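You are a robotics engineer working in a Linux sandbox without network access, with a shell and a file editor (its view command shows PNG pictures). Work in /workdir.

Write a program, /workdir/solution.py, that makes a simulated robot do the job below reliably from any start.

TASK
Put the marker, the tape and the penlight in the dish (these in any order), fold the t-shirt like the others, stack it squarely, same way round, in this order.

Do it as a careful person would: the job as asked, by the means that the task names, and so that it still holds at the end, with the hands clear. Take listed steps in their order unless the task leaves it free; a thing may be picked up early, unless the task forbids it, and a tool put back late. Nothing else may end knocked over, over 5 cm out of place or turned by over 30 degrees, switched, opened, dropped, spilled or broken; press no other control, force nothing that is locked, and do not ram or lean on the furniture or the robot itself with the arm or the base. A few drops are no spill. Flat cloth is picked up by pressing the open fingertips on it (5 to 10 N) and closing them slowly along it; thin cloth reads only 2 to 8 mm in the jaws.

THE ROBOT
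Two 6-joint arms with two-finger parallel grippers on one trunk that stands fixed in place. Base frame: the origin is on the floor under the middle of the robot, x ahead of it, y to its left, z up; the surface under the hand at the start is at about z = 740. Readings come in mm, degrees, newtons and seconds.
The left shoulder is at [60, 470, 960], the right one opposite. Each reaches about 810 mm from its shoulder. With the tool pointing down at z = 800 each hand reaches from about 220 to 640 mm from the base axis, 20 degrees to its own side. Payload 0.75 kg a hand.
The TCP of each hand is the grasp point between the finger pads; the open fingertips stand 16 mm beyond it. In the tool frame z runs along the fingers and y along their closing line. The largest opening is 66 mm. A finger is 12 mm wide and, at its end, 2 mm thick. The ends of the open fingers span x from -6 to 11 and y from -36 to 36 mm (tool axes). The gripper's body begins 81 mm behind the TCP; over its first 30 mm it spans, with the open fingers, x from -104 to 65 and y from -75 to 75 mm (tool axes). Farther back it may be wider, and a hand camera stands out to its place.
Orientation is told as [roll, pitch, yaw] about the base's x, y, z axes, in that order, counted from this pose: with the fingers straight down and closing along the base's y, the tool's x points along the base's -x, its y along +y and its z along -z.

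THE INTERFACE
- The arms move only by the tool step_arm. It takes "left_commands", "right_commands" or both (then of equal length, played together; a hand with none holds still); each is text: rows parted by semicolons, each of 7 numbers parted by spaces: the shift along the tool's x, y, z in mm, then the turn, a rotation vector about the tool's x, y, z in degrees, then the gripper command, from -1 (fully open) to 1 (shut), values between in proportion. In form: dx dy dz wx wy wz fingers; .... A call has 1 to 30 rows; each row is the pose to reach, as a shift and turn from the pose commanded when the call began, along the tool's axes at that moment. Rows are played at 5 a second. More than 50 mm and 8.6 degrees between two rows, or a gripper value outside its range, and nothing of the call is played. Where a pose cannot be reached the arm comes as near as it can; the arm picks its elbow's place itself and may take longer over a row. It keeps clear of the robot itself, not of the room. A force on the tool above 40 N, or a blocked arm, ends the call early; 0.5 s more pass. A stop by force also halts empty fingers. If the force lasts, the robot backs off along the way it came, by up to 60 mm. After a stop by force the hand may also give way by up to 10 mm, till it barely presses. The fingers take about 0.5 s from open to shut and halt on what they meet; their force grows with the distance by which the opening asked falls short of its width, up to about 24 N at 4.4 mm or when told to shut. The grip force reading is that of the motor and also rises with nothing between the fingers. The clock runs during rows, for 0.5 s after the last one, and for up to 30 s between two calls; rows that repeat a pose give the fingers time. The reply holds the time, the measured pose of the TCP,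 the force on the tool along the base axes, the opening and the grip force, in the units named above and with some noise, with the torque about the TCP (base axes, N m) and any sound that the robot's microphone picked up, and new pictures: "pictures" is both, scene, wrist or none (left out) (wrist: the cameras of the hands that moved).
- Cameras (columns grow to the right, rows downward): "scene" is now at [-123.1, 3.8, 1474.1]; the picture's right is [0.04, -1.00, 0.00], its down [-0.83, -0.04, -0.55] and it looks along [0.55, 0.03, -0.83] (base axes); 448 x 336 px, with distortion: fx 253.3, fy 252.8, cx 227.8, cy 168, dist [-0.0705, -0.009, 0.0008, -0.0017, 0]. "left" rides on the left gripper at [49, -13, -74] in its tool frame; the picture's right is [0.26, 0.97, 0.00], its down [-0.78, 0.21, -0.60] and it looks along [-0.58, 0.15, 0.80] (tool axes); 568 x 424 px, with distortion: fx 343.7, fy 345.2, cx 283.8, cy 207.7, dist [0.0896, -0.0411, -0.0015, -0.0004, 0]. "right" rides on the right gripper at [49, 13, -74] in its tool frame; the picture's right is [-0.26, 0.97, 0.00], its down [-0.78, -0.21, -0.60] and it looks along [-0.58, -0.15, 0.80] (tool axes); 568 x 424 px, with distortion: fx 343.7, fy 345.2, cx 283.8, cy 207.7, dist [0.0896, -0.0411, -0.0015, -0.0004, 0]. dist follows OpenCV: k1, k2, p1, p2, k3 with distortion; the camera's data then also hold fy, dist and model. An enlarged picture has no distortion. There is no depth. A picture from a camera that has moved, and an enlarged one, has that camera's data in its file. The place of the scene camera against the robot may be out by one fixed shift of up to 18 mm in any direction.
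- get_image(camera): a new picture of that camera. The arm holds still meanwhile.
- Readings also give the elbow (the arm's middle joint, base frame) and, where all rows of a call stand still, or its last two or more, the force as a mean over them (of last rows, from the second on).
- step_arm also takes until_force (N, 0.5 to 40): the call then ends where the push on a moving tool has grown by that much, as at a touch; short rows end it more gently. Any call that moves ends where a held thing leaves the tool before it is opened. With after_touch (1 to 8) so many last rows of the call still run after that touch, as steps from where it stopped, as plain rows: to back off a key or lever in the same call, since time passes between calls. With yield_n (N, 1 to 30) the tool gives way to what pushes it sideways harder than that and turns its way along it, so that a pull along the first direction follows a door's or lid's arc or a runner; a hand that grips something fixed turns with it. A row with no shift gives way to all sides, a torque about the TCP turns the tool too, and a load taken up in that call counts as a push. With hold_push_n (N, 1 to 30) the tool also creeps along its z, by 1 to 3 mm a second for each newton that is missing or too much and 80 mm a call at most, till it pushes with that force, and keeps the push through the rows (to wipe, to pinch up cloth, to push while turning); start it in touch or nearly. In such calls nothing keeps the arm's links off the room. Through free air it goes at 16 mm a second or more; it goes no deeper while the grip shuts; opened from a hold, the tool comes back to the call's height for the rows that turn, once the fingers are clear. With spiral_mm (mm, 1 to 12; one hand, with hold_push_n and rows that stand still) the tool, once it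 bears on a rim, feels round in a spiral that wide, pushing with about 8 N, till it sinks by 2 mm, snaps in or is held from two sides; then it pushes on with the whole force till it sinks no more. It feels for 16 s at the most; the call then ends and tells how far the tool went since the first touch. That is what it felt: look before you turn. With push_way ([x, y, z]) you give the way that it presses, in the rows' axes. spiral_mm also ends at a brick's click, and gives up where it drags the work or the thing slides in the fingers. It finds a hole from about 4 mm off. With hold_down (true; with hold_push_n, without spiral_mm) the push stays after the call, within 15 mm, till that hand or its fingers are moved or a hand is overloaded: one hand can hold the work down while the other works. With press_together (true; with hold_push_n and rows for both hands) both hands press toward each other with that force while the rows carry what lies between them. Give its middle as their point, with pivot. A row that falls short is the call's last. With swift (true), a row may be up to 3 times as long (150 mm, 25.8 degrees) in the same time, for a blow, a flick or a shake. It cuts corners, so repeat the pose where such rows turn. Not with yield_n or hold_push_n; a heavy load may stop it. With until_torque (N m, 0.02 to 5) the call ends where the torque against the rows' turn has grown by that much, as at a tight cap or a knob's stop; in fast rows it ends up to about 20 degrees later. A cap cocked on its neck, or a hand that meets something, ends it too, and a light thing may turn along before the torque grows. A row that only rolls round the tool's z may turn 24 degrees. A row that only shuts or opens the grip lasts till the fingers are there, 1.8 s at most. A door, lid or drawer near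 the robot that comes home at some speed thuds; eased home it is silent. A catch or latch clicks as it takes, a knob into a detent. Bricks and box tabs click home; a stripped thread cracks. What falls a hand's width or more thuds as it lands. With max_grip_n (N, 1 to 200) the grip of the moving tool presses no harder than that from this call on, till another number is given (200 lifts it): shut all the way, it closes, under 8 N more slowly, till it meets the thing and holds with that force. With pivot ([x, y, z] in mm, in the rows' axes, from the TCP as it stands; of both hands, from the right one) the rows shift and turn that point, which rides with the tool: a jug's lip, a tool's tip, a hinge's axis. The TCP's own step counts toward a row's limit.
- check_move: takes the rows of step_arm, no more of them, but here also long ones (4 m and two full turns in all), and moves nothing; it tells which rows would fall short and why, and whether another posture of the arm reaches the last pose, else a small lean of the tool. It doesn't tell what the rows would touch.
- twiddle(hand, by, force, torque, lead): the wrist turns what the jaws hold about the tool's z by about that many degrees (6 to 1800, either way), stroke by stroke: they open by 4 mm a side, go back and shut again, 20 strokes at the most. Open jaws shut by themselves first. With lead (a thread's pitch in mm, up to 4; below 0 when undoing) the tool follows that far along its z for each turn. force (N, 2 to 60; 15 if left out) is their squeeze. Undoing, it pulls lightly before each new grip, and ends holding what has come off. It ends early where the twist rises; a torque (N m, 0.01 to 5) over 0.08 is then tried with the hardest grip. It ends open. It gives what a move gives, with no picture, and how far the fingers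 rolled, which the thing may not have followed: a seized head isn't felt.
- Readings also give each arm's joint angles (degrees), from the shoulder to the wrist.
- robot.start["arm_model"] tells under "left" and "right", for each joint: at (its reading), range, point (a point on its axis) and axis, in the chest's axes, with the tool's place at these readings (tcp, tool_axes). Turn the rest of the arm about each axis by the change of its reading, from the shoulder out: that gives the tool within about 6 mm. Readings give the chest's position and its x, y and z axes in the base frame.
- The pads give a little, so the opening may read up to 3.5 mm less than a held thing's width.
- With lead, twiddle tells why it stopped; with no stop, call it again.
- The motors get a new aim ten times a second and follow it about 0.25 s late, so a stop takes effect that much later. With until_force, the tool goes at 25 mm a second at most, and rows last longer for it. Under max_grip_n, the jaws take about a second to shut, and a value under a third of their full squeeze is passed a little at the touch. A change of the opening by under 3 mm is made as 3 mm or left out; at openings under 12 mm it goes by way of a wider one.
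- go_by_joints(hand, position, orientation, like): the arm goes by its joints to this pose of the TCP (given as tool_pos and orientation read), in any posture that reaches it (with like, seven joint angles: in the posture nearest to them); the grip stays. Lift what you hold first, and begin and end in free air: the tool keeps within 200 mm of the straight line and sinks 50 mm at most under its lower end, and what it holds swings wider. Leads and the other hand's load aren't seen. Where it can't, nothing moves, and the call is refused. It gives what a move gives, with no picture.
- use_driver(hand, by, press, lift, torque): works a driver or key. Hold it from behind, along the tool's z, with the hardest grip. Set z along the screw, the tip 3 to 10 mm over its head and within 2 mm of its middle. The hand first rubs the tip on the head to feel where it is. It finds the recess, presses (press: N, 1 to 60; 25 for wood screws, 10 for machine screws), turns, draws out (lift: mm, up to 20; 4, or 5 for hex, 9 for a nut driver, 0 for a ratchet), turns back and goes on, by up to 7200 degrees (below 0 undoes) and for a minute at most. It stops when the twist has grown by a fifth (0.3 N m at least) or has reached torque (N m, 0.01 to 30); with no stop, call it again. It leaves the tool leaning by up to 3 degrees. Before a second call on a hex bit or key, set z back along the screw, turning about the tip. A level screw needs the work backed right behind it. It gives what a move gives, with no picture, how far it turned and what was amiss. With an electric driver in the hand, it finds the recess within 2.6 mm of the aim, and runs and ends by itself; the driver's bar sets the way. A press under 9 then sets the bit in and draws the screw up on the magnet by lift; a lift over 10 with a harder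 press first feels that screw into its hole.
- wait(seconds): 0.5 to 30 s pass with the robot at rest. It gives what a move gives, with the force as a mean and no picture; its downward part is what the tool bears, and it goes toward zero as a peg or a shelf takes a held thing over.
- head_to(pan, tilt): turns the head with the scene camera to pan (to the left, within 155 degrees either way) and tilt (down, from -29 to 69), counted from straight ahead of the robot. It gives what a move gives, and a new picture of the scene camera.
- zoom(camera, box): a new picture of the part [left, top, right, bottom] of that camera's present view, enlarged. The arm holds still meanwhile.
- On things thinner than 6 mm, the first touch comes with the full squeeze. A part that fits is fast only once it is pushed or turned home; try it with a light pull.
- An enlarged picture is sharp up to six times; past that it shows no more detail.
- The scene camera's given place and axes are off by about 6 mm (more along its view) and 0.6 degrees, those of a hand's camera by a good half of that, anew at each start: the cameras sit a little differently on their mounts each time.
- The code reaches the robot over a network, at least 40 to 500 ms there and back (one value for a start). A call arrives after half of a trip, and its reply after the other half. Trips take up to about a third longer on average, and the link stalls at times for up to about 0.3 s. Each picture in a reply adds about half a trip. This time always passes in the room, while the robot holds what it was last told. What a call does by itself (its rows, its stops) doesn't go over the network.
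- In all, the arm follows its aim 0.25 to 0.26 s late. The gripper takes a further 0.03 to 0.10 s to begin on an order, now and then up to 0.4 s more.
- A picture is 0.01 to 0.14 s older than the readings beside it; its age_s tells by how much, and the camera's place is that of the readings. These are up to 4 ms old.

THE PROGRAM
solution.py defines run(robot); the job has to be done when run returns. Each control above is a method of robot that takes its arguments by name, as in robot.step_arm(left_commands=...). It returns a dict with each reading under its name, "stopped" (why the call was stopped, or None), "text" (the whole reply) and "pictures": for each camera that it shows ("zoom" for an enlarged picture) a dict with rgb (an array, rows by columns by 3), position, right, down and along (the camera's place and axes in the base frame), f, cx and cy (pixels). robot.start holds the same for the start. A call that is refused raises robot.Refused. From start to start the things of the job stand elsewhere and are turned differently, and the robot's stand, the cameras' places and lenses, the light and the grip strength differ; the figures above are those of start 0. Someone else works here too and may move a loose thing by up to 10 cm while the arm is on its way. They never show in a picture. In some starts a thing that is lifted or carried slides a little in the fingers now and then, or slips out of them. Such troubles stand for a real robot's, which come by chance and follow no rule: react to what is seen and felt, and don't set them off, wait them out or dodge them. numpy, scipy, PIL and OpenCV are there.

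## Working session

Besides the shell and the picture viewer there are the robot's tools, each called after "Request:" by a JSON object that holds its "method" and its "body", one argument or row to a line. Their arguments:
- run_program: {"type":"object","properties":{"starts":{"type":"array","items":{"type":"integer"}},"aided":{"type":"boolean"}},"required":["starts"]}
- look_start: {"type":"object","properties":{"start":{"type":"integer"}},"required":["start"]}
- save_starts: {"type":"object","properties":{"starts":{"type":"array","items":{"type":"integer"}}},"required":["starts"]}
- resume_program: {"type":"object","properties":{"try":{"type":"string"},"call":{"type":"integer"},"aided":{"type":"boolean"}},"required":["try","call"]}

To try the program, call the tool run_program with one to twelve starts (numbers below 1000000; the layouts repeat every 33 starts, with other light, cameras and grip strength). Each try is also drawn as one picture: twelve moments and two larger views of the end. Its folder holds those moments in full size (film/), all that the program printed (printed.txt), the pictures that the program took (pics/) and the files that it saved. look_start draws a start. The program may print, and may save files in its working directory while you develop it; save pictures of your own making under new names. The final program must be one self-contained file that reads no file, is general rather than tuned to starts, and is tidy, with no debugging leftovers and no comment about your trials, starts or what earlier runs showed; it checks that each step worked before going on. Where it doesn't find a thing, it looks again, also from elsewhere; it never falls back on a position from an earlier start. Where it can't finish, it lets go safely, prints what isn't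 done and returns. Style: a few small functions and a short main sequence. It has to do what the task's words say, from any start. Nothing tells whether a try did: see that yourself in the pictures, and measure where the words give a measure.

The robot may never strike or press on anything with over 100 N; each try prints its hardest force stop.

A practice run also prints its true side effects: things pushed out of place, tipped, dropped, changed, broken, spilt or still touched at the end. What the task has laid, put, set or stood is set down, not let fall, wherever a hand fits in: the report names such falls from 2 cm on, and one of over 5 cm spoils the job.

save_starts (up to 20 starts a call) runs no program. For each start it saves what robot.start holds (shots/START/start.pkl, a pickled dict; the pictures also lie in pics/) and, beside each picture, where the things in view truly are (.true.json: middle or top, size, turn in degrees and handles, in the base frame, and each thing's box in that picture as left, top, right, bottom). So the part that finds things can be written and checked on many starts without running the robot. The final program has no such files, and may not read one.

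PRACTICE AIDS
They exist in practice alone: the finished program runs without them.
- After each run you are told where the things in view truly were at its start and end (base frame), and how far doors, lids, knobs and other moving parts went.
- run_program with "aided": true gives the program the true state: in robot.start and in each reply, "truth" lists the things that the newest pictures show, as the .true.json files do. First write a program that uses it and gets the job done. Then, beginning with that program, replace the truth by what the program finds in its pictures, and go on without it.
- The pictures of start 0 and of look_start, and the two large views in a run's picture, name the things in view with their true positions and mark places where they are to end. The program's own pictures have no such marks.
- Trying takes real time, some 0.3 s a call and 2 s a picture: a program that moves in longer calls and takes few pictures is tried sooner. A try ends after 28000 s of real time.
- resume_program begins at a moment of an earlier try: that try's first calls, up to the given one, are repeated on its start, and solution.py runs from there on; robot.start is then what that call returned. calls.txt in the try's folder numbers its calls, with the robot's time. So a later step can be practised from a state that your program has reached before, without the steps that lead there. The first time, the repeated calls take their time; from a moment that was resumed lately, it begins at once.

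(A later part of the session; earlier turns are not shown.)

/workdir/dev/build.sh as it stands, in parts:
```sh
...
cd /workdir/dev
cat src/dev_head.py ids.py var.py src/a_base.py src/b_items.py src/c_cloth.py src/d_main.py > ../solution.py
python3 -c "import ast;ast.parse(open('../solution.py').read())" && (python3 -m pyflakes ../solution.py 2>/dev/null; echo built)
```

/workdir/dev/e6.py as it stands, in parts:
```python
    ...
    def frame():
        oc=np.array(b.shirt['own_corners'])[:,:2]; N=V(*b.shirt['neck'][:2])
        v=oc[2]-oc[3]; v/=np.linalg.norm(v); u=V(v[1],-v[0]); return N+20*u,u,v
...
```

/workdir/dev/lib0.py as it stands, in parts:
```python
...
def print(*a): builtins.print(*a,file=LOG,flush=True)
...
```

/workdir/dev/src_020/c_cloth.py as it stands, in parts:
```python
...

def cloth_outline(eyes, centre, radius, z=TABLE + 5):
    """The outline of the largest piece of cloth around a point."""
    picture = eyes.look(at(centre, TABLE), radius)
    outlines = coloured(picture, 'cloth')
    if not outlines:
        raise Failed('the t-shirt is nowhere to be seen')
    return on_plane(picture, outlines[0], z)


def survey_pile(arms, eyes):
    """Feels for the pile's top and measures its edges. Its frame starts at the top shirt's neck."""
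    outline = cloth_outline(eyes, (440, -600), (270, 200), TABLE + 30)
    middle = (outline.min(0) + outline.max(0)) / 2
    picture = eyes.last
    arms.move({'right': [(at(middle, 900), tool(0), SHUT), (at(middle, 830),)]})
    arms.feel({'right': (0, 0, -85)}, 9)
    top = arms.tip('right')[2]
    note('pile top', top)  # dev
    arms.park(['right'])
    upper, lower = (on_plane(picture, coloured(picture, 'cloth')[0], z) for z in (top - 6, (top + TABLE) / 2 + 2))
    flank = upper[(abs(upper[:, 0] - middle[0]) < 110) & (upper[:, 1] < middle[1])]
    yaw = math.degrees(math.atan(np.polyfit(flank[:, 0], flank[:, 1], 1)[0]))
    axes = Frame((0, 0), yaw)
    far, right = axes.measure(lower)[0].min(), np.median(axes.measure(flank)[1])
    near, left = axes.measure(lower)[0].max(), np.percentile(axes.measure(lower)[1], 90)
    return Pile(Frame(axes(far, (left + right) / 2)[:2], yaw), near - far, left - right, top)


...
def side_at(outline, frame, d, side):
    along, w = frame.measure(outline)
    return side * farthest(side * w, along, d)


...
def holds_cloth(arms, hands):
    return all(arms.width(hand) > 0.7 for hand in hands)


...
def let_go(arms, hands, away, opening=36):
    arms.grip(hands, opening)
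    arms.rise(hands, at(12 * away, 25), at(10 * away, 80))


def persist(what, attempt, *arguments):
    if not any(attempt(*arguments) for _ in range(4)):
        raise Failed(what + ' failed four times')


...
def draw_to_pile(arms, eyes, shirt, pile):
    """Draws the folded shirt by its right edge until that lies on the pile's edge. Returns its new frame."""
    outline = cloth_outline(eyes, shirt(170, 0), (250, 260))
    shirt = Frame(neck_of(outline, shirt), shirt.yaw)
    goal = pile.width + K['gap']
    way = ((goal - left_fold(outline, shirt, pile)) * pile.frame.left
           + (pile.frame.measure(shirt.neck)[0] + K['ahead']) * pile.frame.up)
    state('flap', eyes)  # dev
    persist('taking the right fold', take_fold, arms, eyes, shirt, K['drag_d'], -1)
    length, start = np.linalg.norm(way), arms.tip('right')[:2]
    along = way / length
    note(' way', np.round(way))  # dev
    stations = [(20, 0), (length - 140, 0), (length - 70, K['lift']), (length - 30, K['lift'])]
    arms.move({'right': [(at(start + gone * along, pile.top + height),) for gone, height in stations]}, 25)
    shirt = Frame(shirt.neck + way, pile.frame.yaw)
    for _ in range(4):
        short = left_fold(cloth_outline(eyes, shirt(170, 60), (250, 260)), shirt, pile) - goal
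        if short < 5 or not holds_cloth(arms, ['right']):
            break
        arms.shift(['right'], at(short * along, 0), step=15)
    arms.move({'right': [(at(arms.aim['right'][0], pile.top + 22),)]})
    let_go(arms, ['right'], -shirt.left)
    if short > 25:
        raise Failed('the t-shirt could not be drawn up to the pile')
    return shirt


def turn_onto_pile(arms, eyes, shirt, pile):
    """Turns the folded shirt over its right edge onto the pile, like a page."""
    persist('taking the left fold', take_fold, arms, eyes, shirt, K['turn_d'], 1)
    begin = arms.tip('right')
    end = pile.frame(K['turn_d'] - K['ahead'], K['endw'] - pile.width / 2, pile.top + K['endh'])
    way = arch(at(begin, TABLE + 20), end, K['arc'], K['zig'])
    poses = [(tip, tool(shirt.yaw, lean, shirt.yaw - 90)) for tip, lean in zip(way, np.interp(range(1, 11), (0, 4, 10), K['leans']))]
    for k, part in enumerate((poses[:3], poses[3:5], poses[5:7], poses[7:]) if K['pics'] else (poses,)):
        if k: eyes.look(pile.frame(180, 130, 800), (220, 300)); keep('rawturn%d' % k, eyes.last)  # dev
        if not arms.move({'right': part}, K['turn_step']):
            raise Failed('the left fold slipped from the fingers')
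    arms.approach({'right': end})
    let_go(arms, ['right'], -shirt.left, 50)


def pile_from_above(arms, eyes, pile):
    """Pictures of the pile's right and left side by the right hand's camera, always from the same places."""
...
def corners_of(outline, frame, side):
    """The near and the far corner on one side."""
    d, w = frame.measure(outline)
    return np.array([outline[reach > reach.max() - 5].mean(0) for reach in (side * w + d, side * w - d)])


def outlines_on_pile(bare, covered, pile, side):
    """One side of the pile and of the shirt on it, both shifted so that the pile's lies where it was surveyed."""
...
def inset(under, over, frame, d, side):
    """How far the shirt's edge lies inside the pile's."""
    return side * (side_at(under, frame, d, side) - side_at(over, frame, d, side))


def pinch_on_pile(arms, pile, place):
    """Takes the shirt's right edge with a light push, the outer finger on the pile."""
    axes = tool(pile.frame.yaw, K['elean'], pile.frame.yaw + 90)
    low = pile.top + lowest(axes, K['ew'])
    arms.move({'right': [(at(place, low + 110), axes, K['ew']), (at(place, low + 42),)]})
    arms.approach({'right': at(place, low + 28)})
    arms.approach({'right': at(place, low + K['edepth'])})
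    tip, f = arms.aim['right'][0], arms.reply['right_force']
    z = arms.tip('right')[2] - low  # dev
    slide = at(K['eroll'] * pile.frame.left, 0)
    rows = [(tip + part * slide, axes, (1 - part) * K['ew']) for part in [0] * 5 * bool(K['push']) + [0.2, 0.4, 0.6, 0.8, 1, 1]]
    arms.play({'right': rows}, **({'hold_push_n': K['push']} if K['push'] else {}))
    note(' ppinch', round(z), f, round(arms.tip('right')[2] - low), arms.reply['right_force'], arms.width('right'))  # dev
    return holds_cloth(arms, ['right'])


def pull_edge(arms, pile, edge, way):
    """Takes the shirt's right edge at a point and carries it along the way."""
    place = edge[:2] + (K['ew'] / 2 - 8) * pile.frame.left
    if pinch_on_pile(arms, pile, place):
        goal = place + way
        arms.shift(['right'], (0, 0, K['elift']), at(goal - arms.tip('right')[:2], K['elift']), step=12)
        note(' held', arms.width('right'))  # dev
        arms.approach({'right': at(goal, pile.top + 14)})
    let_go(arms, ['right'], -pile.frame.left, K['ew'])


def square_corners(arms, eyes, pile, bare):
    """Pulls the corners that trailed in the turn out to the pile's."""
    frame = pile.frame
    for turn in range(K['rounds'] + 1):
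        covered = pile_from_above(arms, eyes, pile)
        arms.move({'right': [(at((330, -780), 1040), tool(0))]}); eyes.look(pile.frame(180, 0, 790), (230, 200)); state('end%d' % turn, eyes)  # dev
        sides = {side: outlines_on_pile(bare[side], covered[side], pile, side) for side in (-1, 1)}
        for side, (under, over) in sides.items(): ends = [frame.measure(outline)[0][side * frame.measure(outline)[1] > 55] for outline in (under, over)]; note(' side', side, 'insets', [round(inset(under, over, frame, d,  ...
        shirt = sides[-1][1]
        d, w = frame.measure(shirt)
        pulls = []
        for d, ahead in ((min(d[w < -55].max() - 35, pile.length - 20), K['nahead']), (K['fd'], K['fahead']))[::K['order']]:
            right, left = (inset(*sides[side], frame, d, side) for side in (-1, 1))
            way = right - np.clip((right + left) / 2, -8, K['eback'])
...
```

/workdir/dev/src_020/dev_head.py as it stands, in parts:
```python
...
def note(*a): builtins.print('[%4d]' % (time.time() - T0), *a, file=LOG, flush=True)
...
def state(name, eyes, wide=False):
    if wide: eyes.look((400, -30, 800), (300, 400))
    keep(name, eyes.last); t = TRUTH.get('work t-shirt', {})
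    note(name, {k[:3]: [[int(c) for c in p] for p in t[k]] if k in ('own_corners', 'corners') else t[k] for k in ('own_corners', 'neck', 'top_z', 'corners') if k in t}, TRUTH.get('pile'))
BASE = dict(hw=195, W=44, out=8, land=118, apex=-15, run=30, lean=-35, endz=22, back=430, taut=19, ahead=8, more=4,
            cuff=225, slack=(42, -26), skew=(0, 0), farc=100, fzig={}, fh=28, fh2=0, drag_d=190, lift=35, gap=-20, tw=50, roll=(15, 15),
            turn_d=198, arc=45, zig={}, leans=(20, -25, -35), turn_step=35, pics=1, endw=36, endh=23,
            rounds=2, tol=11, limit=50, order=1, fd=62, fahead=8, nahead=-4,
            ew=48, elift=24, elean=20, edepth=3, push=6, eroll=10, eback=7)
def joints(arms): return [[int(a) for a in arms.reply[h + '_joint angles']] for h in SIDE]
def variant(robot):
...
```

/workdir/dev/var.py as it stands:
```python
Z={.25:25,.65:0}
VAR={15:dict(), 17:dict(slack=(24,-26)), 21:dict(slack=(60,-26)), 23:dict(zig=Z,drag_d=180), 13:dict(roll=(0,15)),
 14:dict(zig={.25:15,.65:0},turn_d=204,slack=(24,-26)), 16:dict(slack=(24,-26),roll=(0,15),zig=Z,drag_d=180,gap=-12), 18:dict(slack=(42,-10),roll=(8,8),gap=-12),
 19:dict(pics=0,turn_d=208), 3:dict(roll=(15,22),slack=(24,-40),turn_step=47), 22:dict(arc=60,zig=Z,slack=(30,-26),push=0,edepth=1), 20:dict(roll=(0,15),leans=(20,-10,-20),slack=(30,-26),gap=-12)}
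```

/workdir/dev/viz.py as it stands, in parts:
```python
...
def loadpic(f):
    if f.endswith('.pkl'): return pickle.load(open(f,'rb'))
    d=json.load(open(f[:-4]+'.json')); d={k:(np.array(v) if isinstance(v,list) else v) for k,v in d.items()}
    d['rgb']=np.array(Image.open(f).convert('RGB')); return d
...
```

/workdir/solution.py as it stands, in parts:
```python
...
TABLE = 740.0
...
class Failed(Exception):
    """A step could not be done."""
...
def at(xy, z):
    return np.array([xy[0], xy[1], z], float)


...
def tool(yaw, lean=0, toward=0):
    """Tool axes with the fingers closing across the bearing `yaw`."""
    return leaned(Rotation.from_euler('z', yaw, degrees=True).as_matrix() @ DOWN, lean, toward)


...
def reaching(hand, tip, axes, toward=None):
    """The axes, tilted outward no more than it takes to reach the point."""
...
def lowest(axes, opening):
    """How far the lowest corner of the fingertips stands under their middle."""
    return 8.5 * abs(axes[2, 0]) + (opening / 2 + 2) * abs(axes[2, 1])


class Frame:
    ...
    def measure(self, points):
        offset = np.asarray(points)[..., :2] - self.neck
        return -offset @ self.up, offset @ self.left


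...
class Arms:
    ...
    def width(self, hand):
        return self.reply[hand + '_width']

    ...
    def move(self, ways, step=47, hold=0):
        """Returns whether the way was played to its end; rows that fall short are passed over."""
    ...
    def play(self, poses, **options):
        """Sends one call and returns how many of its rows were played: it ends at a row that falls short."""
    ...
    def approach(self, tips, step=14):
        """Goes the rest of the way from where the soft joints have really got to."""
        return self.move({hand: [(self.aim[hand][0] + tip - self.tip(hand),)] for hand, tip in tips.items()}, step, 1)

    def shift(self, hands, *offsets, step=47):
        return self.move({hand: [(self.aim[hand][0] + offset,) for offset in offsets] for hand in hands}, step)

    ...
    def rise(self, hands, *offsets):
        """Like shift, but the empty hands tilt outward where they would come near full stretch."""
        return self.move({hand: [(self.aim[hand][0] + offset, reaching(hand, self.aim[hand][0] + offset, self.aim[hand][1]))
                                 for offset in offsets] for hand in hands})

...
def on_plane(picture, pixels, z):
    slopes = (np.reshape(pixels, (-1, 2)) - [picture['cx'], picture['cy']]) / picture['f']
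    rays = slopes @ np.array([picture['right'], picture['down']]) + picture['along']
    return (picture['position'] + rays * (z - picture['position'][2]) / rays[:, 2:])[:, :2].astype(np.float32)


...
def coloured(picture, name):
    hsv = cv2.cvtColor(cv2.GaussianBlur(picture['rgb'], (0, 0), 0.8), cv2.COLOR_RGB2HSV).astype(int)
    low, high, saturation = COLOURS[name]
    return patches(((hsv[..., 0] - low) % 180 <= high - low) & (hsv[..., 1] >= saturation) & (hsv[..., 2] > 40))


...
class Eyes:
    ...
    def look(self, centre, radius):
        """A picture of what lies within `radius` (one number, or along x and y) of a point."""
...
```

```bash
cd /workdir/dev; cat > pw.py <<'EOF'
from row import *
import os,re
src=open('/workdir/solution.py').read(); cwd=os.getcwd(); os.chdir('/tmp/mock'); G={}; exec(src,G); os.chdir(cwd)
run=sys.argv[1]
for s in sys.argv[2].split(','):
    d=f'../runs/{run}_start{s}/'; l=[l for l in open(d+'log.txt') if '] pile [' in l][0]
    v=[float(x) for x in re.findall(r'-?\d+\.?\d*',l[7:])]; pile=G['Pile'](G['Frame'](v[:2],v[2]),*v[3:6])
    f=glob.glob(d+'*_flap.pkl')
    if not f: continue
    p=loadpic(f[0]); o=G['on_plane'](p,G['coloured'](p,'cloth')[0],745)
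    fr=G['Frame'](G['neck_of'](o,G['Frame'](o.mean(0),v[2])),v[2])
    L=[G['side_at'](o,fr,k,1) for k in (50,120,190,260,320)]; R=[G['side_at'](o,fr,k,-1) for k in (50,120,190,260,320)]
    p=loadpic(glob.glob(d+'*_dragged.pkl')[0]); o=G['on_plane'](p,G['coloured'](p,'cloth')[0],745)
    dc,wc=pile.frame.measure(G['corners_of'](o,pile.frame,1)[1])
    print(s,'pilew',pile.width,'L',np.round(L),'R',np.round(R),'width',round(np.mean(L)-np.mean(R)),'dc',round(dc),'wc',round(wc-pile.width/2))
EOF
python3 pw.py 020 15,17,22,13,19,3,18,21,20
```

```text
15 pilew 282.0 L [114. 110. 107. 107. 108.] R [-167. -168. -169. -170. -172.] width 278 dc 2 wc 257
17 pilew 279.0 L [107. 107. 108. 106. 103.] R [-148. -148. -149. -151. -153.] width 256 dc -11 wc 244
22 pilew 280.0 L [112. 110. 110. 111. 110.] R [-159. -158. -157. -159. -163.] width 270 dc 7 wc 264
13 pilew 279.0 L [111. 110. 108. 108. 104.] R [-158. -160. -162. -165. -166.] width 270 dc -4 wc 249
19 pilew 280.0 L [118. 111. 109. 108. 106.] R [-177. -175. -176. -177. -178.] width 287 dc -9 wc 258
3 pilew 276.0 L [118. 111. 112. 107.  99.] R [-149. -150. -149. -150. -152.] width 259 dc 6 wc 262
18 pilew 275.0 L [137. 138. 137. 133. 129.] R [-167. -167. -165. -164. -165.] width 300 dc -9 wc 245
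21 pilew 280.0 L [112. 109. 107. 107. 106.] R [-185. -177. -176. -175. -176.] width 286 dc -7 wc 260
20 pilew 282.0 L [120. 114. 113. 111. 109.] R [-145. -148. -150. -153. -154.] width 263 dc 16 wc -23
```

```bash
cd /workdir/dev; python3 - <<'EOF'
p='src/c_cloth.py'; s=open(p).read()
s=s.replace('''    outline = cloth_outline(eyes, (440, -600), (270, 200), TABLE + 30)
    middle = (outline.min(0) + outline.max(0)) / 2
    picture = eyes.last
''','''    picture = eyes.look((440, -600, TABLE), (270, 200))
    outline = cloth_in(picture, TABLE + 30)
    middle = (outline.min(0) + outline.max(0)) / 2
''')
s=s.replace("upper, lower = (on_plane(picture, coloured(picture, 'cloth')[0], z) for z in","upper, lower = (cloth_in(picture, z) for z in")
a=s.index('def cloth_outline('); b=s.index('def survey_pile(')
s=s[:a]+'''def cloth_in(picture, z):
    """The outline of the largest piece of cloth in a picture."""
    outlines = coloured(picture, 'cloth')
    if not outlines:
        raise Failed('the t-shirt is nowhere to be seen')
    return on_plane(picture, outlines[0], z)


def cloth_outline(eyes, centre, radius):
    return cloth_in(eyes.look(at(centre, TABLE), radius), TABLE + 5)


'''+s[b:]
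s=s.replace("    goal = pile.width + K['gap']\n","""    goal = np.clip(np.mean([side_at(outline, shirt, d, 1) - side_at(outline, shirt, d, -1) for d in (120, 190, 260)]), 245, 275) + K['gap']
    note(' packet', [round(side_at(outline, shirt, d, side)) for side in (1, -1) for d in (50, 190, 320)], round(goal))  # dev
""")
s=s.replace('''    persist('taking the left fold', take_fold, arms, eyes, shirt, K['turn_d'], 1)
    begin = arms.tip('right')
    end = pile.frame(K['turn_d'] - K['ahead'], K['endw'] - pile.width / 2, pile.top + K['endh'])
''','''    corner = corners_of(cloth_outline(eyes, shirt(170, 60), (250, 220)), shirt, 1)[1]
    far = np.clip(shirt.measure(corner)[0], -15, 30)
    note(' corner', np.round(pile.frame.measure(corner)), round(far))  # dev
    persist('taking the left fold', take_fold, arms, eyes, shirt, far + K['turn_d'], 1)
    begin = arms.tip('right')
    end = pile.frame(K['turn_d'] + K['target'], K['endw'] - pile.width / 2, pile.top + K['endh'])
''')
a=s.index('def pinch_on_pile('); 
s=s[:a]+'''def pinch_on_pile(arms, pile, place):
    """Takes the shirt's right edge with a light push, the outer finger on the pile."""
    axes = reaching('right', at(place, pile.top), tool(pile.frame.yaw, K['elean'], pile.frame.yaw + 90), pile.frame.yaw)
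    low = pile.top + lowest(axes, K['ew'])
    arms.move({'right': [(at(place, low + 110), axes, K['ew']), (at(place, low + 42),)]})
    arms.approach({'right': at(place, low + 28)})
    arms.approach({'right': at(place, low + K['edepth'])})
    tip, f = arms.aim['right'][0], arms.reply['right_force']
    z = arms.tip('right') - at(place, low)  # dev
    slide = at(K['eroll'] * pile.frame.left, 0)
    rows = [(tip + part * slide, axes, (1 - part) * K['ew']) for part in [0] * 5 + [0.2, 0.4, 0.6, 0.8, 1, 1]]
    arms.play({'right': rows}, hold_push_n=K['push'])
    note(' ppinch', np.round(z), f, round(arms.tip('right')[2] - low), arms.reply['right_force'], arms.width('right'))  # dev
    return holds_cloth(arms, ['right'])


def pull_edge(arms, pile, edge, way):
    """Takes the shirt's right edge at a point and carries it along the way."""
    d, w = pile.frame.measure(edge)
    place = pile.frame(d, max(w, K['emin'] - pile.width / 2) + K['ew'] / 2 - 8)[:2]
    if not pinch_on_pile(arms, pile, place):
        arms.rise(['right'], (0, 0, 100))
        return
    goal = place + way
    arms.shift(['right'], (0, 0, K['elift']), at(goal - arms.tip('right')[:2], K['elift']), step=12)
    note(' held', arms.width('right'))  # dev
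    arms.approach({'right': at(goal, pile.top + 14)})
    let_go(arms, ['right'], -pile.frame.left, K['ew'])


def end_insets(under, over, frame, side):
    """How far the shirt's near and far end lie inside the pile's, on one side."""
    piles, shirts = (d[side * w > 45] for d, w in (frame.measure(outline) for outline in (under, over)))
    if not len(shirts):
        raise Failed('the t-shirt does not cover the pile')
    return piles.max() - shirts.max(), shirts.min() - piles.min()


def corner_pulls(sides, pile, tolerance):
    """Where to take the shirt's right edge and how to move it, so that its corners come onto the pile's."""
    frame, (under, over) = pile.frame, sides[-1]
    near, far = end_insets(under, over, frame, -1)
    pulls = []
    for d, ahead in ((pile.length - 35 - np.clip(near, -10, 25), np.clip(-near - 2, -12, 15)),
                     (58, K['fahead'] + np.clip(far - 10, 0, 25))):
        edge = over[np.argmin(np.linalg.norm(over - frame(d, -pile.width / 2 - K['aimout'])[:2], axis=1))]
        d, w = frame.measure(edge)
        right, left = w - side_at(under, frame, d, -1), inset(*sides[1], frame, d, 1)
        way = right - np.clip((right + left) / 2, -8, K['eback'])
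        wanted = right > tolerance or (left < -22 and right > 8)
        note(' pull' if wanted else ' keep', round(d), round(right), round(left), round(way), round(ahead))  # dev
        if wanted:
            pulls.append((edge, ahead * frame.up - min(way, K['limit']) * frame.left))
    return pulls


def square_corners(arms, eyes, pile, bare):
    """Pulls the corners that trailed in the turn out to the pile's."""
    frame = pile.frame
    for turn in range(K['rounds'] + 1):
        covered = pile_from_above(arms, eyes, pile)
        arms.move({'right': [(at((330, -780), 1040), tool(0))]}); eyes.look(pile.frame(180, 0, 790), (230, 200)); state('end%d' % turn, eyes)  # dev
        sides = {side: outlines_on_pile(bare[side], covered[side], pile, side) for side in (-1, 1)}
        for side, (under, over) in sides.items(): note(' side', side, 'insets', [round(inset(under, over, frame, d, side)) for d in (70, 120, 190, 260, pile.length - 35)], 'near,far', np.round(end_insets(under, over, frame, side)))  # dev
        pulls = corner_pulls(sides, pile, 22 if turn else 16)
        if not pulls or turn == K['rounds']:
            return
        for pull in pulls:
            pull_edge(arms, pile, *pull)
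'''
s=s.replace('''    """How far the shirt's edge lies inside the pile's."""
    return side * (side_at(under, frame, d, side) - side_at(over, frame, d, side))''','''    """How far the shirt's edge lies inside the pile's."""
    return side * (side_at(under, frame, d, side) - side_at(over, frame, d, side))''')
open(p,'w').write(s)
p='src/dev_head.py'; s=open(p).read()
a=s.index('BASE = dict('); b=s.index('def joints')
s=s[:a]+'''BASE = dict(hw=195, W=44, out=8, land=118, apex=-15, run=30, lean=-35, endz=22, back=430, taut=19, ahead=8, more=4,
            cuff=225, slack=(24, -26), skew=(0, 0), farc=100, fzig={}, fh=28, fh2=0, drag_d=188, lift=35, gap=2, tw=50, roll=(15, 15),
            turn_d=192, target=-3, arc=45, zig={.25: 25, .65: 0}, leans=(20, -25, -35), turn_step=35, pics=1, endw=36, endh=23,
            rounds=2, limit=50, fahead=8, aimout=120, emin=14,
            ew=48, elift=24, elean=20, edepth=3, push=6, eroll=10, eback=7)
'''+s[b:]
open(p,'w').write(s)
EOF
cat > cp.py <<'EOF'
from row import *
import os,re
src=open('/workdir/solution.py').read(); cwd=os.getcwd(); os.chdir('/tmp/mock'); G={}; exec(src,G); os.chdir(cwd)
G['K'].update(G['BASE']); G['note']=print
if len(sys.argv)>3: G['K'].update(eval(sys.argv[3]))
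run=sys.argv[1]
for s in sys.argv[2].split(','):
    d=f'../runs/{run}_start{s}/'; l=[l for l in open(d+'log.txt') if '] pile [' in l][0]
    v=[float(x) for x in re.findall(r'-?\d+\.?\d*',l[7:])]; pile=G['Pile'](G['Frame'](v[:2],v[2]),*v[3:6])
    W={-1:sorted(glob.glob(d+'*wpile0.pkl')),1:sorted(glob.glob(d+'*wpile1.pkl'))}
    print('==',s)
    for r in range(1):
        sides={side:G['outlines_on_pile'](loadpic(W[side][0]),loadpic(W[side][r+1]),pile,side) for side in (-1,1)}
        G['corner_pulls'](sides,pile,16)
EOF
echo 'VAR={}' > var.py; ./build.sh; python3 cp.py 020 15,17,22,13,19,3,18,21,20; python3 cp.py 020 15,17,22,13,19,3,18,21,20 "dict(aimout=40)" | tr '\n' ' '
```

```text
built
== 15
 pull 318 13 -22 17 -12
 keep 101 12 -18 15 8
== 17
 keep 327 10 -18 14 4
 keep 155 11 -15 13 11
== 22
 keep 280 12 -20 16 8
 pull 95 27 -28 28 9
== 13
 keep 312 11 -10 11 -11
 keep 142 10 -16 13 11
== 19
 pull 311 13 -29 21 -12
 pull 142 13 -23 18 13
== 3
 pull 276 18 -11 14 15
 pull 45 45 -7 38 19
== 18
 pull 247 27 -32 30 -12
 pull 139 31 -30 31 33
== 21
 keep 310 12 -20 16 -11
 keep 106 13 -11 12 13
== 20
 keep 299 8 -20 14 15
 pull 102 23 -7 16 13
== 15  pull 318 13 -22 17 -12  keep 101 12 -18 15 8 == 17  keep 326 10 -18 14 4  pull 40 50 -16 43 11 == 22  pull 304 27 -19 23 8  pull 69 36 -30 33 9 == 13  keep 312 11 -10 11 -11  pull 80 40 -21 33 11 == 19  pull 310 13 -29 21 -12  pull 114 37 -22 30 13 == 3  pull 307 34 -12 27 15  pull 45 45 -7 38 19 == 18  pull 281 40 -34 37 -12  pull 117 49 -33 42 33 == 21  keep 310 12 -20 16 -11  pull 90 26 -9 19 13 == 20  pull 323 16 -21 19 15  pull 89 29 -6 22 13 
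```

```bash
cd /workdir/dev; python3 - <<'EOF'
p='src/c_cloth.py'; s=open(p).read()
s=s.replace('''    for d, ahead in ((pile.length - 35 - np.clip(near, -10, 25), np.clip(-near - 2, -12, 15)),
                     (58, K['fahead'] + np.clip(far - 10, 0, 25))):
        edge = over[np.argmin(np.linalg.norm(over - frame(d, -pile.width / 2 - K['aimout'])[:2], axis=1))]
        d, w = frame.measure(edge)
''','''    for d, ahead in ((pile.length - 32 - np.clip(near, -10, 25), np.clip(-near - 2, -10, 15)),
                     (60, K['fahead'] + np.clip(far - 10, 0, 25))):
        edge = edge_point(over, pile, d)
        d, w = frame.measure(edge)
''')
s=s.replace('''def corner_pulls(''','''def edge_point(outline, pile, d):
    """The point of the shirt's right edge at d, or nearer the middle where the corner lies far inside."""
    along, w = pile.frame.measure(outline)
    return outline[np.argmin(abs(along - d) + 0.3 * w + 3 * np.maximum(w + pile.width / 2 - 60, 0))]


def corner_pulls(''')
open(p,'w').write(s)
EOF
sed -i 's/ aimout=120,//' src/dev_head.py; ./build.sh; python3 cp.py 020 15,17,22,13,19,3,18,21,20 | tr '\n' ' '
cat > var.py <<'EOF'
A=dict(); B=dict(skew=(22,0)); C=dict(zig={},drag_d=190); D=dict(zig={.25:15,.65:0})
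VAR={24:A,25:A,26:A,4:A, 27:B,28:B,29:B,14:B, 30:C,31:C,16:D,23:D}
EOF
./build.sh; ITEMS=1 python3 mock.py 2 3; tail -5 /tmp/mock/log.txt
```

```text
built
== 15  pull 317 14 -22 18 -10  pull 60 33 -19 26 8 == 17  keep 329 11 -18 14 4  pull 60 66 -15 59 11 == 22  pull 338 49 -20 42 8  pull 60 40 -29 34 9 == 13  keep 314 11 -10 11 -10  pull 60 48 -23 41 11 == 19  pull 314 13 -29 21 -10  pull 46 63 -20 56 13 == 3  pull 329 42 -12 35 15  pull 60 63 -7 56 19 == 18  pull 313 54 -33 47 -10  pull 92 71 -33 64 33 == 21  keep 312 12 -20 16 -10  pull 60 50 -6 43 13 == 20  pull 334 19 -21 20 15  pull 60 41 -4 34 13 built
2 118 177.10000000000008
3 118 177.50000000000006
[   1]  side -1 insets [18, 0, -8, 10, 68] near,far [27. 16.]
[   1]  side 1 insets [-3, -3, -11, -60, -3] near,far [27. 16.]
[   1]  pull 307 56 -3 49 -10
[   1]  pull 60 25 -3 18 14
[   1] done 177.50000000000006
```

Request:
{"method": "run_program", "body": {
  "starts": [24,25,26,4,27,28,29,14,30,31,16,23],
  "aided": true
}}

```text
start 24: the program ran to its end; ended at 466 s after 309 calls; force stops 0; side effects: none; picture: runs/021_start24/film.png
truly, at the start (base frame, mm): marker middle [272.0, -314.0, 751.0], turned 12.0 degrees; dish top [309.0, 366.0, 744.0], turned -91.0 degrees; tape middle [461.0, -319.0, 753.0], turned -104.0 degrees; penlight middle [492.0, 413.0, 749.0], turned -72.0 degrees; work t-shirt middle [490.0, -8.0, 750.0], its own corners (two of the hem, then the upper outer ends) [[252.0, -242.0, 742.0], [181.0, 225.0, 750.0], [569.0, 330.0, 747.0], [679.0, -348.0, 744.0]], the middle of its top edge [723.0, -9.0, 742.0], 73% lying open; dish middle [309.0, 366.0, 755.0], turned -91.0 degrees
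truly, at the end (base frame, mm): marker middle [317.0, 330.0, 755.0], turned -176.0 degrees; dish top [313.0, 370.0, 744.0], turned -87.0 degrees; tape middle [366.0, 372.0, 757.0], turned 4.0 degrees; penlight middle [280.0, 401.0, 753.0], turned 4.0 degrees; work t-shirt middle [360.0, -524.0, 791.0], its own corners (two of the hem, then the upper outer ends) [[469.0, -403.0, 799.0], [483.0, -639.0, 790.0], [382.0, -488.0, 791.0], [342.0, -427.0, 780.0]], the middle of its top edge [553.0, -532.0, 781.0], 31% lying open; folded t-shirt middle [381.0, -535.0, 769.0], turned -88.0 degrees; folded t-shirt middle [399.0, -541.0, 749.0], turned -91.0 degrees; dish middle [313.0, 370.0, 755.0], turned -87.0 degrees

start 25: the program ran to its end; ended at 383 s after 278 calls; force stops 0; side effects: none; picture: runs/021_start25/film.png
truly, at the start (base frame, mm): marker middle [290.0, -348.0, 751.0], turned -24.0 degrees; dish top [303.0, 329.0, 744.0], turned -79.0 degrees; tape middle [474.0, -357.0, 753.0], turned -89.0 degrees; penlight middle [563.0, 376.0, 749.0], turned 133.0 degrees; work t-shirt middle [490.0, -58.0, 750.0], its own corners (two of the hem, then the upper outer ends) [[252.0, -292.0, 742.0], [181.0, 175.0, 750.0], [569.0, 280.0, 747.0], [679.0, -398.0, 744.0]], the middle of its top edge [723.0, -59.0, 742.0], 73% lying open; dish middle [303.0, 329.0, 755.0], turned -79.0 degrees
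truly, at the end (base frame, mm): marker middle [303.0, 347.0, 755.0], turned -170.0 degrees; dish top [299.0, 388.0, 744.0], turned -79.0 degrees; tape middle [351.0, 400.0, 757.0], turned 8.0 degrees; penlight middle [263.0, 418.0, 753.0], turned -170.0 degrees; work t-shirt middle [377.0, -574.0, 789.0], its own corners (two of the hem, then the upper outer ends) [[478.0, -430.0, 781.0], [498.0, -694.0, 789.0], [428.0, -550.0, 791.0], [340.0, -442.0, 769.0]], the middle of its top edge [571.0, -585.0, 776.0], 33% lying open; folded t-shirt middle [380.0, -582.0, 769.0], turned -88.0 degrees; folded t-shirt middle [399.0, -588.0, 749.0], turned -91.0 degrees; dish middle [299.0, 388.0, 755.0], turned -79.0 degrees
Not done: an edge of the t-shirt is not where it should be

start 26: the program ran to its end; ended at 350 s after 273 calls; force stops 0; side effects: none; picture: runs/021_start26/film.png
truly, at the start (base frame, mm): marker middle [328.0, -330.0, 751.0], turned 0.0 degrees; dish top [303.0, 278.0, 744.0], turned -97.0 degrees; tape middle [451.0, -357.0, 753.0], turned -76.0 degrees; penlight middle [481.0, 327.0, 749.0], turned -32.0 degrees; work t-shirt middle [490.0, -58.0, 750.0], its own corners (two of the hem, then the upper outer ends) [[252.0, -292.0, 742.0], [181.0, 175.0, 750.0], [569.0, 280.0, 747.0], [679.0, -398.0, 744.0]], the middle of its top edge [723.0, -59.0, 742.0], 73% lying open; dish middle [303.0, 278.0, 755.0], turned -97.0 degrees; folded t-shirt middle [382.0, -586.0, 769.0], turned -89.0 degrees; folded t-shirt middle [400.0, -593.0, 749.0], turned -91.0 degrees
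truly, at the end (base frame, mm): marker middle [339.0, 242.0, 753.0], turned -158.0 degrees; dish top [326.0, 288.0, 744.0], turned -75.0 degrees; tape middle [374.0, 307.0, 757.0], turned 18.0 degrees; penlight middle [291.0, 313.0, 753.0], turned 22.0 degrees; work t-shirt middle [362.0, -577.0, 792.0], its own corners (two of the hem, then the upper outer ends) [[455.0, -459.0, 794.0], [473.0, -677.0, 800.0], [387.0, -523.0, 780.0], [353.0, -473.0, 780.0]], the middle of its top edge [557.0, -581.0, 781.0], 30% lying open; folded t-shirt middle [382.0, -586.0, 769.0], turned -88.0 degrees; folded t-shirt middle [400.0, -591.0, 749.0], turned -91.0 degrees

start 4: the program ran to its end; ended at 342 s after 265 calls; force stops 0; side effects: none; picture: runs/021_start4/film.png
truly, at the start (base frame, mm): marker middle [333.0, -336.0, 751.0], turned 21.0 degrees; dish top [358.0, 297.0, 744.0], turned -87.0 degrees; tape middle [522.0, -369.0, 753.0], turned -98.0 degrees; penlight middle [615.0, 398.0, 749.0], turned -59.0 degrees; work t-shirt middle [540.0, -58.0, 750.0], its own corners (two of the hem, then the upper outer ends) [[302.0, -292.0, 742.0], [231.0, 175.0, 750.0], [619.0, 280.0, 747.0], [729.0, -398.0, 744.0]], the middle of its top edge [773.0, -59.0, 742.0], 73% lying open; dish middle [358.0, 297.0, 755.0], turned -87.0 degrees
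truly, at the end (base frame, mm): marker middle [339.0, 264.0, 755.0], turned 176.0 degrees; dish top [347.0, 302.0, 744.0], turned -92.0 degrees; tape middle [398.0, 304.0, 757.0], turned -2.0 degrees; penlight middle [318.0, 338.0, 753.0], turned -3.0 degrees; work t-shirt middle [414.0, -585.0, 792.0], its own corners (two of the hem, then the upper outer ends) [[526.0, -469.0, 802.0], [530.0, -681.0, 789.0], [432.0, -548.0, 783.0], [403.0, -527.0, 783.0]], the middle of its top edge [605.0, -590.0, 781.0], 29% lying open; folded t-shirt middle [430.0, -579.0, 769.0], turned -88.0 degrees; folded t-shirt middle [448.0, -586.0, 749.0], turned -91.0 degrees

start 27: the program ran to its end; ended at 409 s after 293 calls; force stops 0; side effects: none; picture: runs/021_start27/film.png
truly, at the start (base frame, mm): marker middle [333.0, -275.0, 751.0], turned 17.0 degrees; dish top [350.0, 395.0, 744.0], turned -97.0 degrees; tape middle [544.0, -314.0, 753.0], turned -70.0 degrees; penlight middle [548.0, 397.0, 749.0], turned -135.0 degrees; work t-shirt middle [540.0, -8.0, 750.0], its own corners (two of the hem, then the upper outer ends) [[302.0, -242.0, 742.0], [231.0, 225.0, 750.0], [619.0, 330.0, 747.0], [729.0, -348.0, 744.0]], the middle of its top edge [773.0, -9.0, 742.0], 73% lying open; dish middle [350.0, 395.0, 755.0], turned -97.0 degrees
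truly, at the end (base frame, mm): marker middle [356.0, 360.0, 755.0], turned 179.0 degrees; dish top [355.0, 399.0, 744.0], turned -93.0 degrees; tape middle [408.0, 395.0, 757.0], turned 178.0 degrees; penlight middle [341.0, 436.0, 753.0], turned -179.0 degrees; work t-shirt middle [416.0, -529.0, 790.0], its own corners (two of the hem, then the upper outer ends) [[507.0, -434.0, 788.0], [537.0, -659.0, 789.0], [465.0, -490.0, 780.0], [393.0, -390.0, 774.0]], the middle of its top edge [609.0, -543.0, 781.0], 32% lying open; folded t-shirt middle [432.0, -536.0, 769.0], turned -89.0 degrees; folded t-shirt middle [450.0, -542.0, 749.0], turned -91.0 degrees; dish middle [355.0, 399.0, 755.0], turned -93.0 degrees

start 28: the program ran to its end; ended at 478 s after 643 calls; force stops 0; side effects: none; picture: runs/021_start28/film.png
truly, at the start (base frame, mm): marker middle [353.0, -338.0, 751.0], turned -4.0 degrees; dish top [384.0, 344.0, 744.0], turned -91.0 degrees; tape middle [480.0, -342.0, 753.0], turned -43.0 degrees; penlight middle [647.0, 404.0, 749.0], turned 83.0 degrees; work t-shirt middle [540.0, -58.0, 750.0], its own corners (two of the hem, then the upper outer ends) [[302.0, -292.0, 742.0], [231.0, 175.0, 750.0], [619.0, 280.0, 747.0], [729.0, -398.0, 744.0]], the middle of its top edge [773.0, -59.0, 742.0], 73% lying open; dish middle [384.0, 344.0, 755.0], turned -91.0 degrees
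truly, at the end (base frame, mm): marker middle [353.0, -338.0, 751.0], turned -4.0 degrees; dish top [379.0, 379.0, 744.0], turned -94.0 degrees; tape middle [480.0, -342.0, 753.0], turned -43.0 degrees; penlight middle [728.0, 419.0, 749.0], turned 78.0 degrees; work t-shirt middle [540.0, -58.0, 750.0], its own corners (two of the hem, then the upper outer ends) [[302.0, -292.0, 742.0], [231.0, 175.0, 750.0], [619.0, 280.0, 747.0], [729.0, -398.0, 744.0]], the middle of its top edge [773.0, -59.0, 742.0], 73% lying open; folded t-shirt middle [432.0, -586.0, 769.0], turned -89.0 degrees; dish middle [379.0, 379.0, 755.0], turned -94.0 degrees; folded t-shirt middle [450.0, -593.0, 749.0], turned -92.0 degrees
Not done: the penlight could not be put in the dish

start 29: the program ran to its end; ended at 433 s after 292 calls; force stops 0; side effects: none; picture: runs/021_start29/film.png
truly, at the start (base frame, mm): marker middle [322.0, -353.0, 751.0], turned -1.0 degrees; dish top [368.0, 297.0, 744.0], turned -85.0 degrees; tape middle [475.0, -369.0, 753.0], turned -109.0 degrees; penlight middle [623.0, 391.0, 749.0], turned 97.0 degrees; work t-shirt middle [490.0, -58.0, 750.0], its own corners (two of the hem, then the upper outer ends) [[252.0, -292.0, 742.0], [181.0, 175.0, 750.0], [569.0, 280.0, 747.0], [679.0, -398.0, 744.0]], the middle of its top edge [723.0, -59.0, 742.0], 73% lying open; dish middle [368.0, 297.0, 755.0], turned -85.0 degrees
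truly, at the end (base frame, mm): marker middle [370.0, 266.0, 755.0], turned -169.0 degrees; dish top [370.0, 304.0, 744.0], turned -80.0 degrees; tape middle [409.0, 313.0, 757.0], turned 11.0 degrees; penlight middle [336.0, 338.0, 753.0], turned -166.0 degrees; work t-shirt middle [369.0, -572.0, 792.0], its own corners (two of the hem, then the upper outer ends) [[467.0, -475.0, 800.0], [477.0, -663.0, 789.0], [405.0, -525.0, 784.0], [334.0, -495.0, 780.0]], the middle of its top edge [569.0, -575.0, 780.0], 29% lying open; folded t-shirt middle [381.0, -585.0, 769.0], turned -89.0 degrees; folded t-shirt middle [399.0, -592.0, 749.0], turned -91.0 degrees

start 14: the program ran to its end; ended at 471 s after 344 calls; force stops 0; side effects: none; picture: runs/021_start14/film.png
truly, at the start (base frame, mm): marker middle [282.0, -307.0, 751.0], turned 19.0 degrees; dish top [316.0, 352.0, 744.0], turned -84.0 degrees; tape middle [434.0, -304.0, 753.0], turned -60.0 degrees; penlight middle [496.0, 457.0, 749.0], turned -42.0 degrees; work t-shirt middle [490.0, -8.0, 750.0], its own corners (two of the hem, then the upper outer ends) [[252.0, -242.0, 742.0], [181.0, 225.0, 750.0], [569.0, 330.0, 747.0], [679.0, -348.0, 744.0]], the middle of its top edge [723.0, -9.0, 742.0], 73% lying open; dish middle [316.0, 352.0, 755.0], turned -84.0 degrees
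truly, at the end (base frame, mm): marker middle [307.0, 317.0, 755.0], turned 177.0 degrees; dish top [306.0, 357.0, 744.0], turned -91.0 degrees; tape middle [355.0, 371.0, 757.0], turned 170.0 degrees; penlight middle [279.0, 399.0, 753.0], turned 8.0 degrees; work t-shirt middle [365.0, -527.0, 793.0], its own corners (two of the hem, then the upper outer ends) [[469.0, -406.0, 795.0], [475.0, -644.0, 789.0], [423.0, -498.0, 791.0], [324.0, -405.0, 793.0]], the middle of its top edge [558.0, -528.0, 781.0], 32% lying open; folded t-shirt middle [382.0, -535.0, 769.0], turned -89.0 degrees; folded t-shirt middle [400.0, -541.0, 749.0], turned -91.0 degrees

start 30: the program ran to its end; ended at 293 s after 320 calls; force stops 0; side effects: none; picture: runs/021_start30/film.png
truly, at the start (base frame, mm): marker middle [314.0, -325.0, 751.0], turned 2.0 degrees; dish top [372.0, 361.0, 744.0], turned -88.0 degrees; tape middle [524.0, -290.0, 753.0], turned -70.0 degrees; penlight middle [582.0, 442.0, 749.0], turned -80.0 degrees; work t-shirt middle [540.0, -8.0, 750.0], its own corners (two of the hem, then the upper outer ends) [[302.0, -242.0, 742.0], [231.0, 225.0, 750.0], [619.0, 330.0, 747.0], [729.0, -348.0, 744.0]], the middle of its top edge [773.0, -9.0, 742.0], 73% lying open; dish middle [372.0, 361.0, 755.0], turned -88.0 degrees
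truly, at the end (base frame, mm): marker middle [268.0, -69.0, 750.0], turned 106.0 degrees; dish top [368.0, 451.0, 744.0], turned -84.0 degrees; tape middle [419.0, 463.0, 757.0], turned 10.0 degrees; penlight middle [341.0, 488.0, 753.0], turned 10.0 degrees; work t-shirt middle [539.0, -8.0, 750.0], its own corners (two of the hem, then the upper outer ends) [[303.0, -247.0, 742.0], [231.0, 226.0, 748.0], [619.0, 330.0, 747.0], [729.0, -348.0, 744.0]], the middle of its top edge [773.0, -9.0, 742.0], 74% lying open; folded t-shirt middle [432.0, -536.0, 769.0], turned -89.0 degrees; folded t-shirt middle [450.0, -543.0, 749.0], turned -91.0 degrees; dish middle [368.0, 451.0, 755.0], turned -84.0 degrees
Not done: the marker could not be put in the dish

start 31: the program ran to its end; ended at 374 s after 289 calls; force stops 0; side effects: none; picture: runs/021_start31/film.png
truly, at the start (base frame, mm): marker middle [343.0, -342.0, 751.0], turned -14.0 degrees; dish top [316.0, 268.0, 744.0], turned -87.0 degrees; tape middle [471.0, -341.0, 753.0], turned -57.0 degrees; penlight middle [506.0, 422.0, 749.0], turned 139.0 degrees; work t-shirt middle [490.0, -58.0, 750.0], its own corners (two of the hem, then the upper outer ends) [[252.0, -292.0, 742.0], [181.0, 175.0, 750.0], [569.0, 280.0, 747.0], [679.0, -398.0, 744.0]], the middle of its top edge [723.0, -59.0, 742.0], 73% lying open; dish middle [316.0, 268.0, 755.0], turned -87.0 degrees
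truly, at the end (base frame, mm): marker middle [294.0, 236.0, 755.0], turned 170.0 degrees; dish top [304.0, 274.0, 744.0], turned -95.0 degrees; tape middle [350.0, 275.0, 757.0], turned 169.0 degrees; penlight middle [279.0, 320.0, 753.0], turned -180.0 degrees; work t-shirt middle [366.0, -585.0, 792.0], its own corners (two of the hem, then the upper outer ends) [[479.0, -461.0, 801.0], [466.0, -693.0, 789.0], [390.0, -570.0, 793.0], [351.0, -466.0, 781.0]], the middle of its top edge [555.0, -573.0, 781.0], 31% lying open; folded t-shirt middle [382.0, -585.0, 769.0], turned -88.0 degrees; folded t-shirt middle [400.0, -591.0, 749.0], turned -91.0 degrees

start 16: the program ran to its end; ended at 406 s after 322 calls; force stops 0; side effects: none; picture: runs/021_start16/film.png
truly, at the start (base frame, mm): marker middle [287.0, -315.0, 751.0], turned 5.0 degrees; dish top [302.0, 384.0, 744.0], turned -99.0 degrees; tape middle [490.0, -287.0, 753.0], turned -74.0 degrees; penlight middle [468.0, 417.0, 749.0], turned -98.0 degrees; work t-shirt middle [490.0, -8.0, 750.0], its own corners (two of the hem, then the upper outer ends) [[252.0, -242.0, 742.0], [181.0, 225.0, 750.0], [569.0, 330.0, 747.0], [679.0, -348.0, 744.0]], the middle of its top edge [723.0, -9.0, 742.0], 73% lying open; dish middle [302.0, 384.0, 755.0], turned -99.0 degrees
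truly, at the end (base frame, mm): marker middle [296.0, 352.0, 755.0], turned 173.0 degrees; dish top [303.0, 390.0, 744.0], turned -97.0 degrees; tape middle [356.0, 386.0, 757.0], turned -9.0 degrees; penlight middle [283.0, 429.0, 753.0], turned 173.0 degrees; work t-shirt middle [376.0, -532.0, 791.0], its own corners (two of the hem, then the upper outer ends) [[487.0, -408.0, 800.0], [493.0, -648.0, 789.0], [430.0, -495.0, 790.0], [364.0, -403.0, 781.0]], the middle of its top edge [564.0, -537.0, 781.0], 32% lying open; folded t-shirt middle [382.0, -535.0, 769.0], turned -89.0 degrees; folded t-shirt middle [400.0, -542.0, 749.0], turned -91.0 degrees; dish middle [303.0, 390.0, 755.0], turned -97.0 degrees

start 23: the program ran to its end; ended at 344 s after 308 calls; force stops 1, the hardest at 56 N; side effects: none; picture: runs/021_start23/film.png
truly, at the start (base frame, mm): marker middle [297.0, -334.0, 751.0], turned -24.0 degrees; dish top [292.0, 337.0, 744.0], turned -87.0 degrees; tape middle [429.0, -359.0, 753.0], turned -105.0 degrees; penlight middle [433.0, 276.0, 749.0], turned -62.0 degrees; work t-shirt middle [490.0, -58.0, 750.0], its own corners (two of the hem, then the upper outer ends) [[252.0, -292.0, 742.0], [181.0, 175.0, 750.0], [569.0, 280.0, 747.0], [679.0, -398.0, 744.0]], the middle of its top edge [723.0, -59.0, 742.0], 73% lying open; dish middle [292.0, 337.0, 755.0], turned -87.0 degrees; folded t-shirt middle [382.0, -586.0, 769.0], turned -89.0 degrees; folded t-shirt middle [400.0, -593.0, 749.0], turned -91.0 degrees
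truly, at the end (base frame, mm): marker middle [282.0, 298.0, 755.0], turned 178.0 degrees; dish top [283.0, 339.0, 744.0], turned -90.0 degrees; tape middle [338.0, 343.0, 757.0], turned -5.0 degrees; penlight middle [267.0, 378.0, 753.0], turned 7.0 degrees; work t-shirt middle [360.0, -566.0, 793.0], its own corners (two of the hem, then the upper outer ends) [[468.0, -450.0, 800.0], [479.0, -681.0, 787.0], [391.0, -522.0, 783.0], [361.0, -491.0, 782.0]], the middle of its top edge [540.0, -580.0, 781.0], 28% lying open; folded t-shirt middle [382.0, -587.0, 769.0], turned -88.0 degrees; folded t-shirt middle [400.0, -592.0, 749.0], turned -91.0 degrees
```

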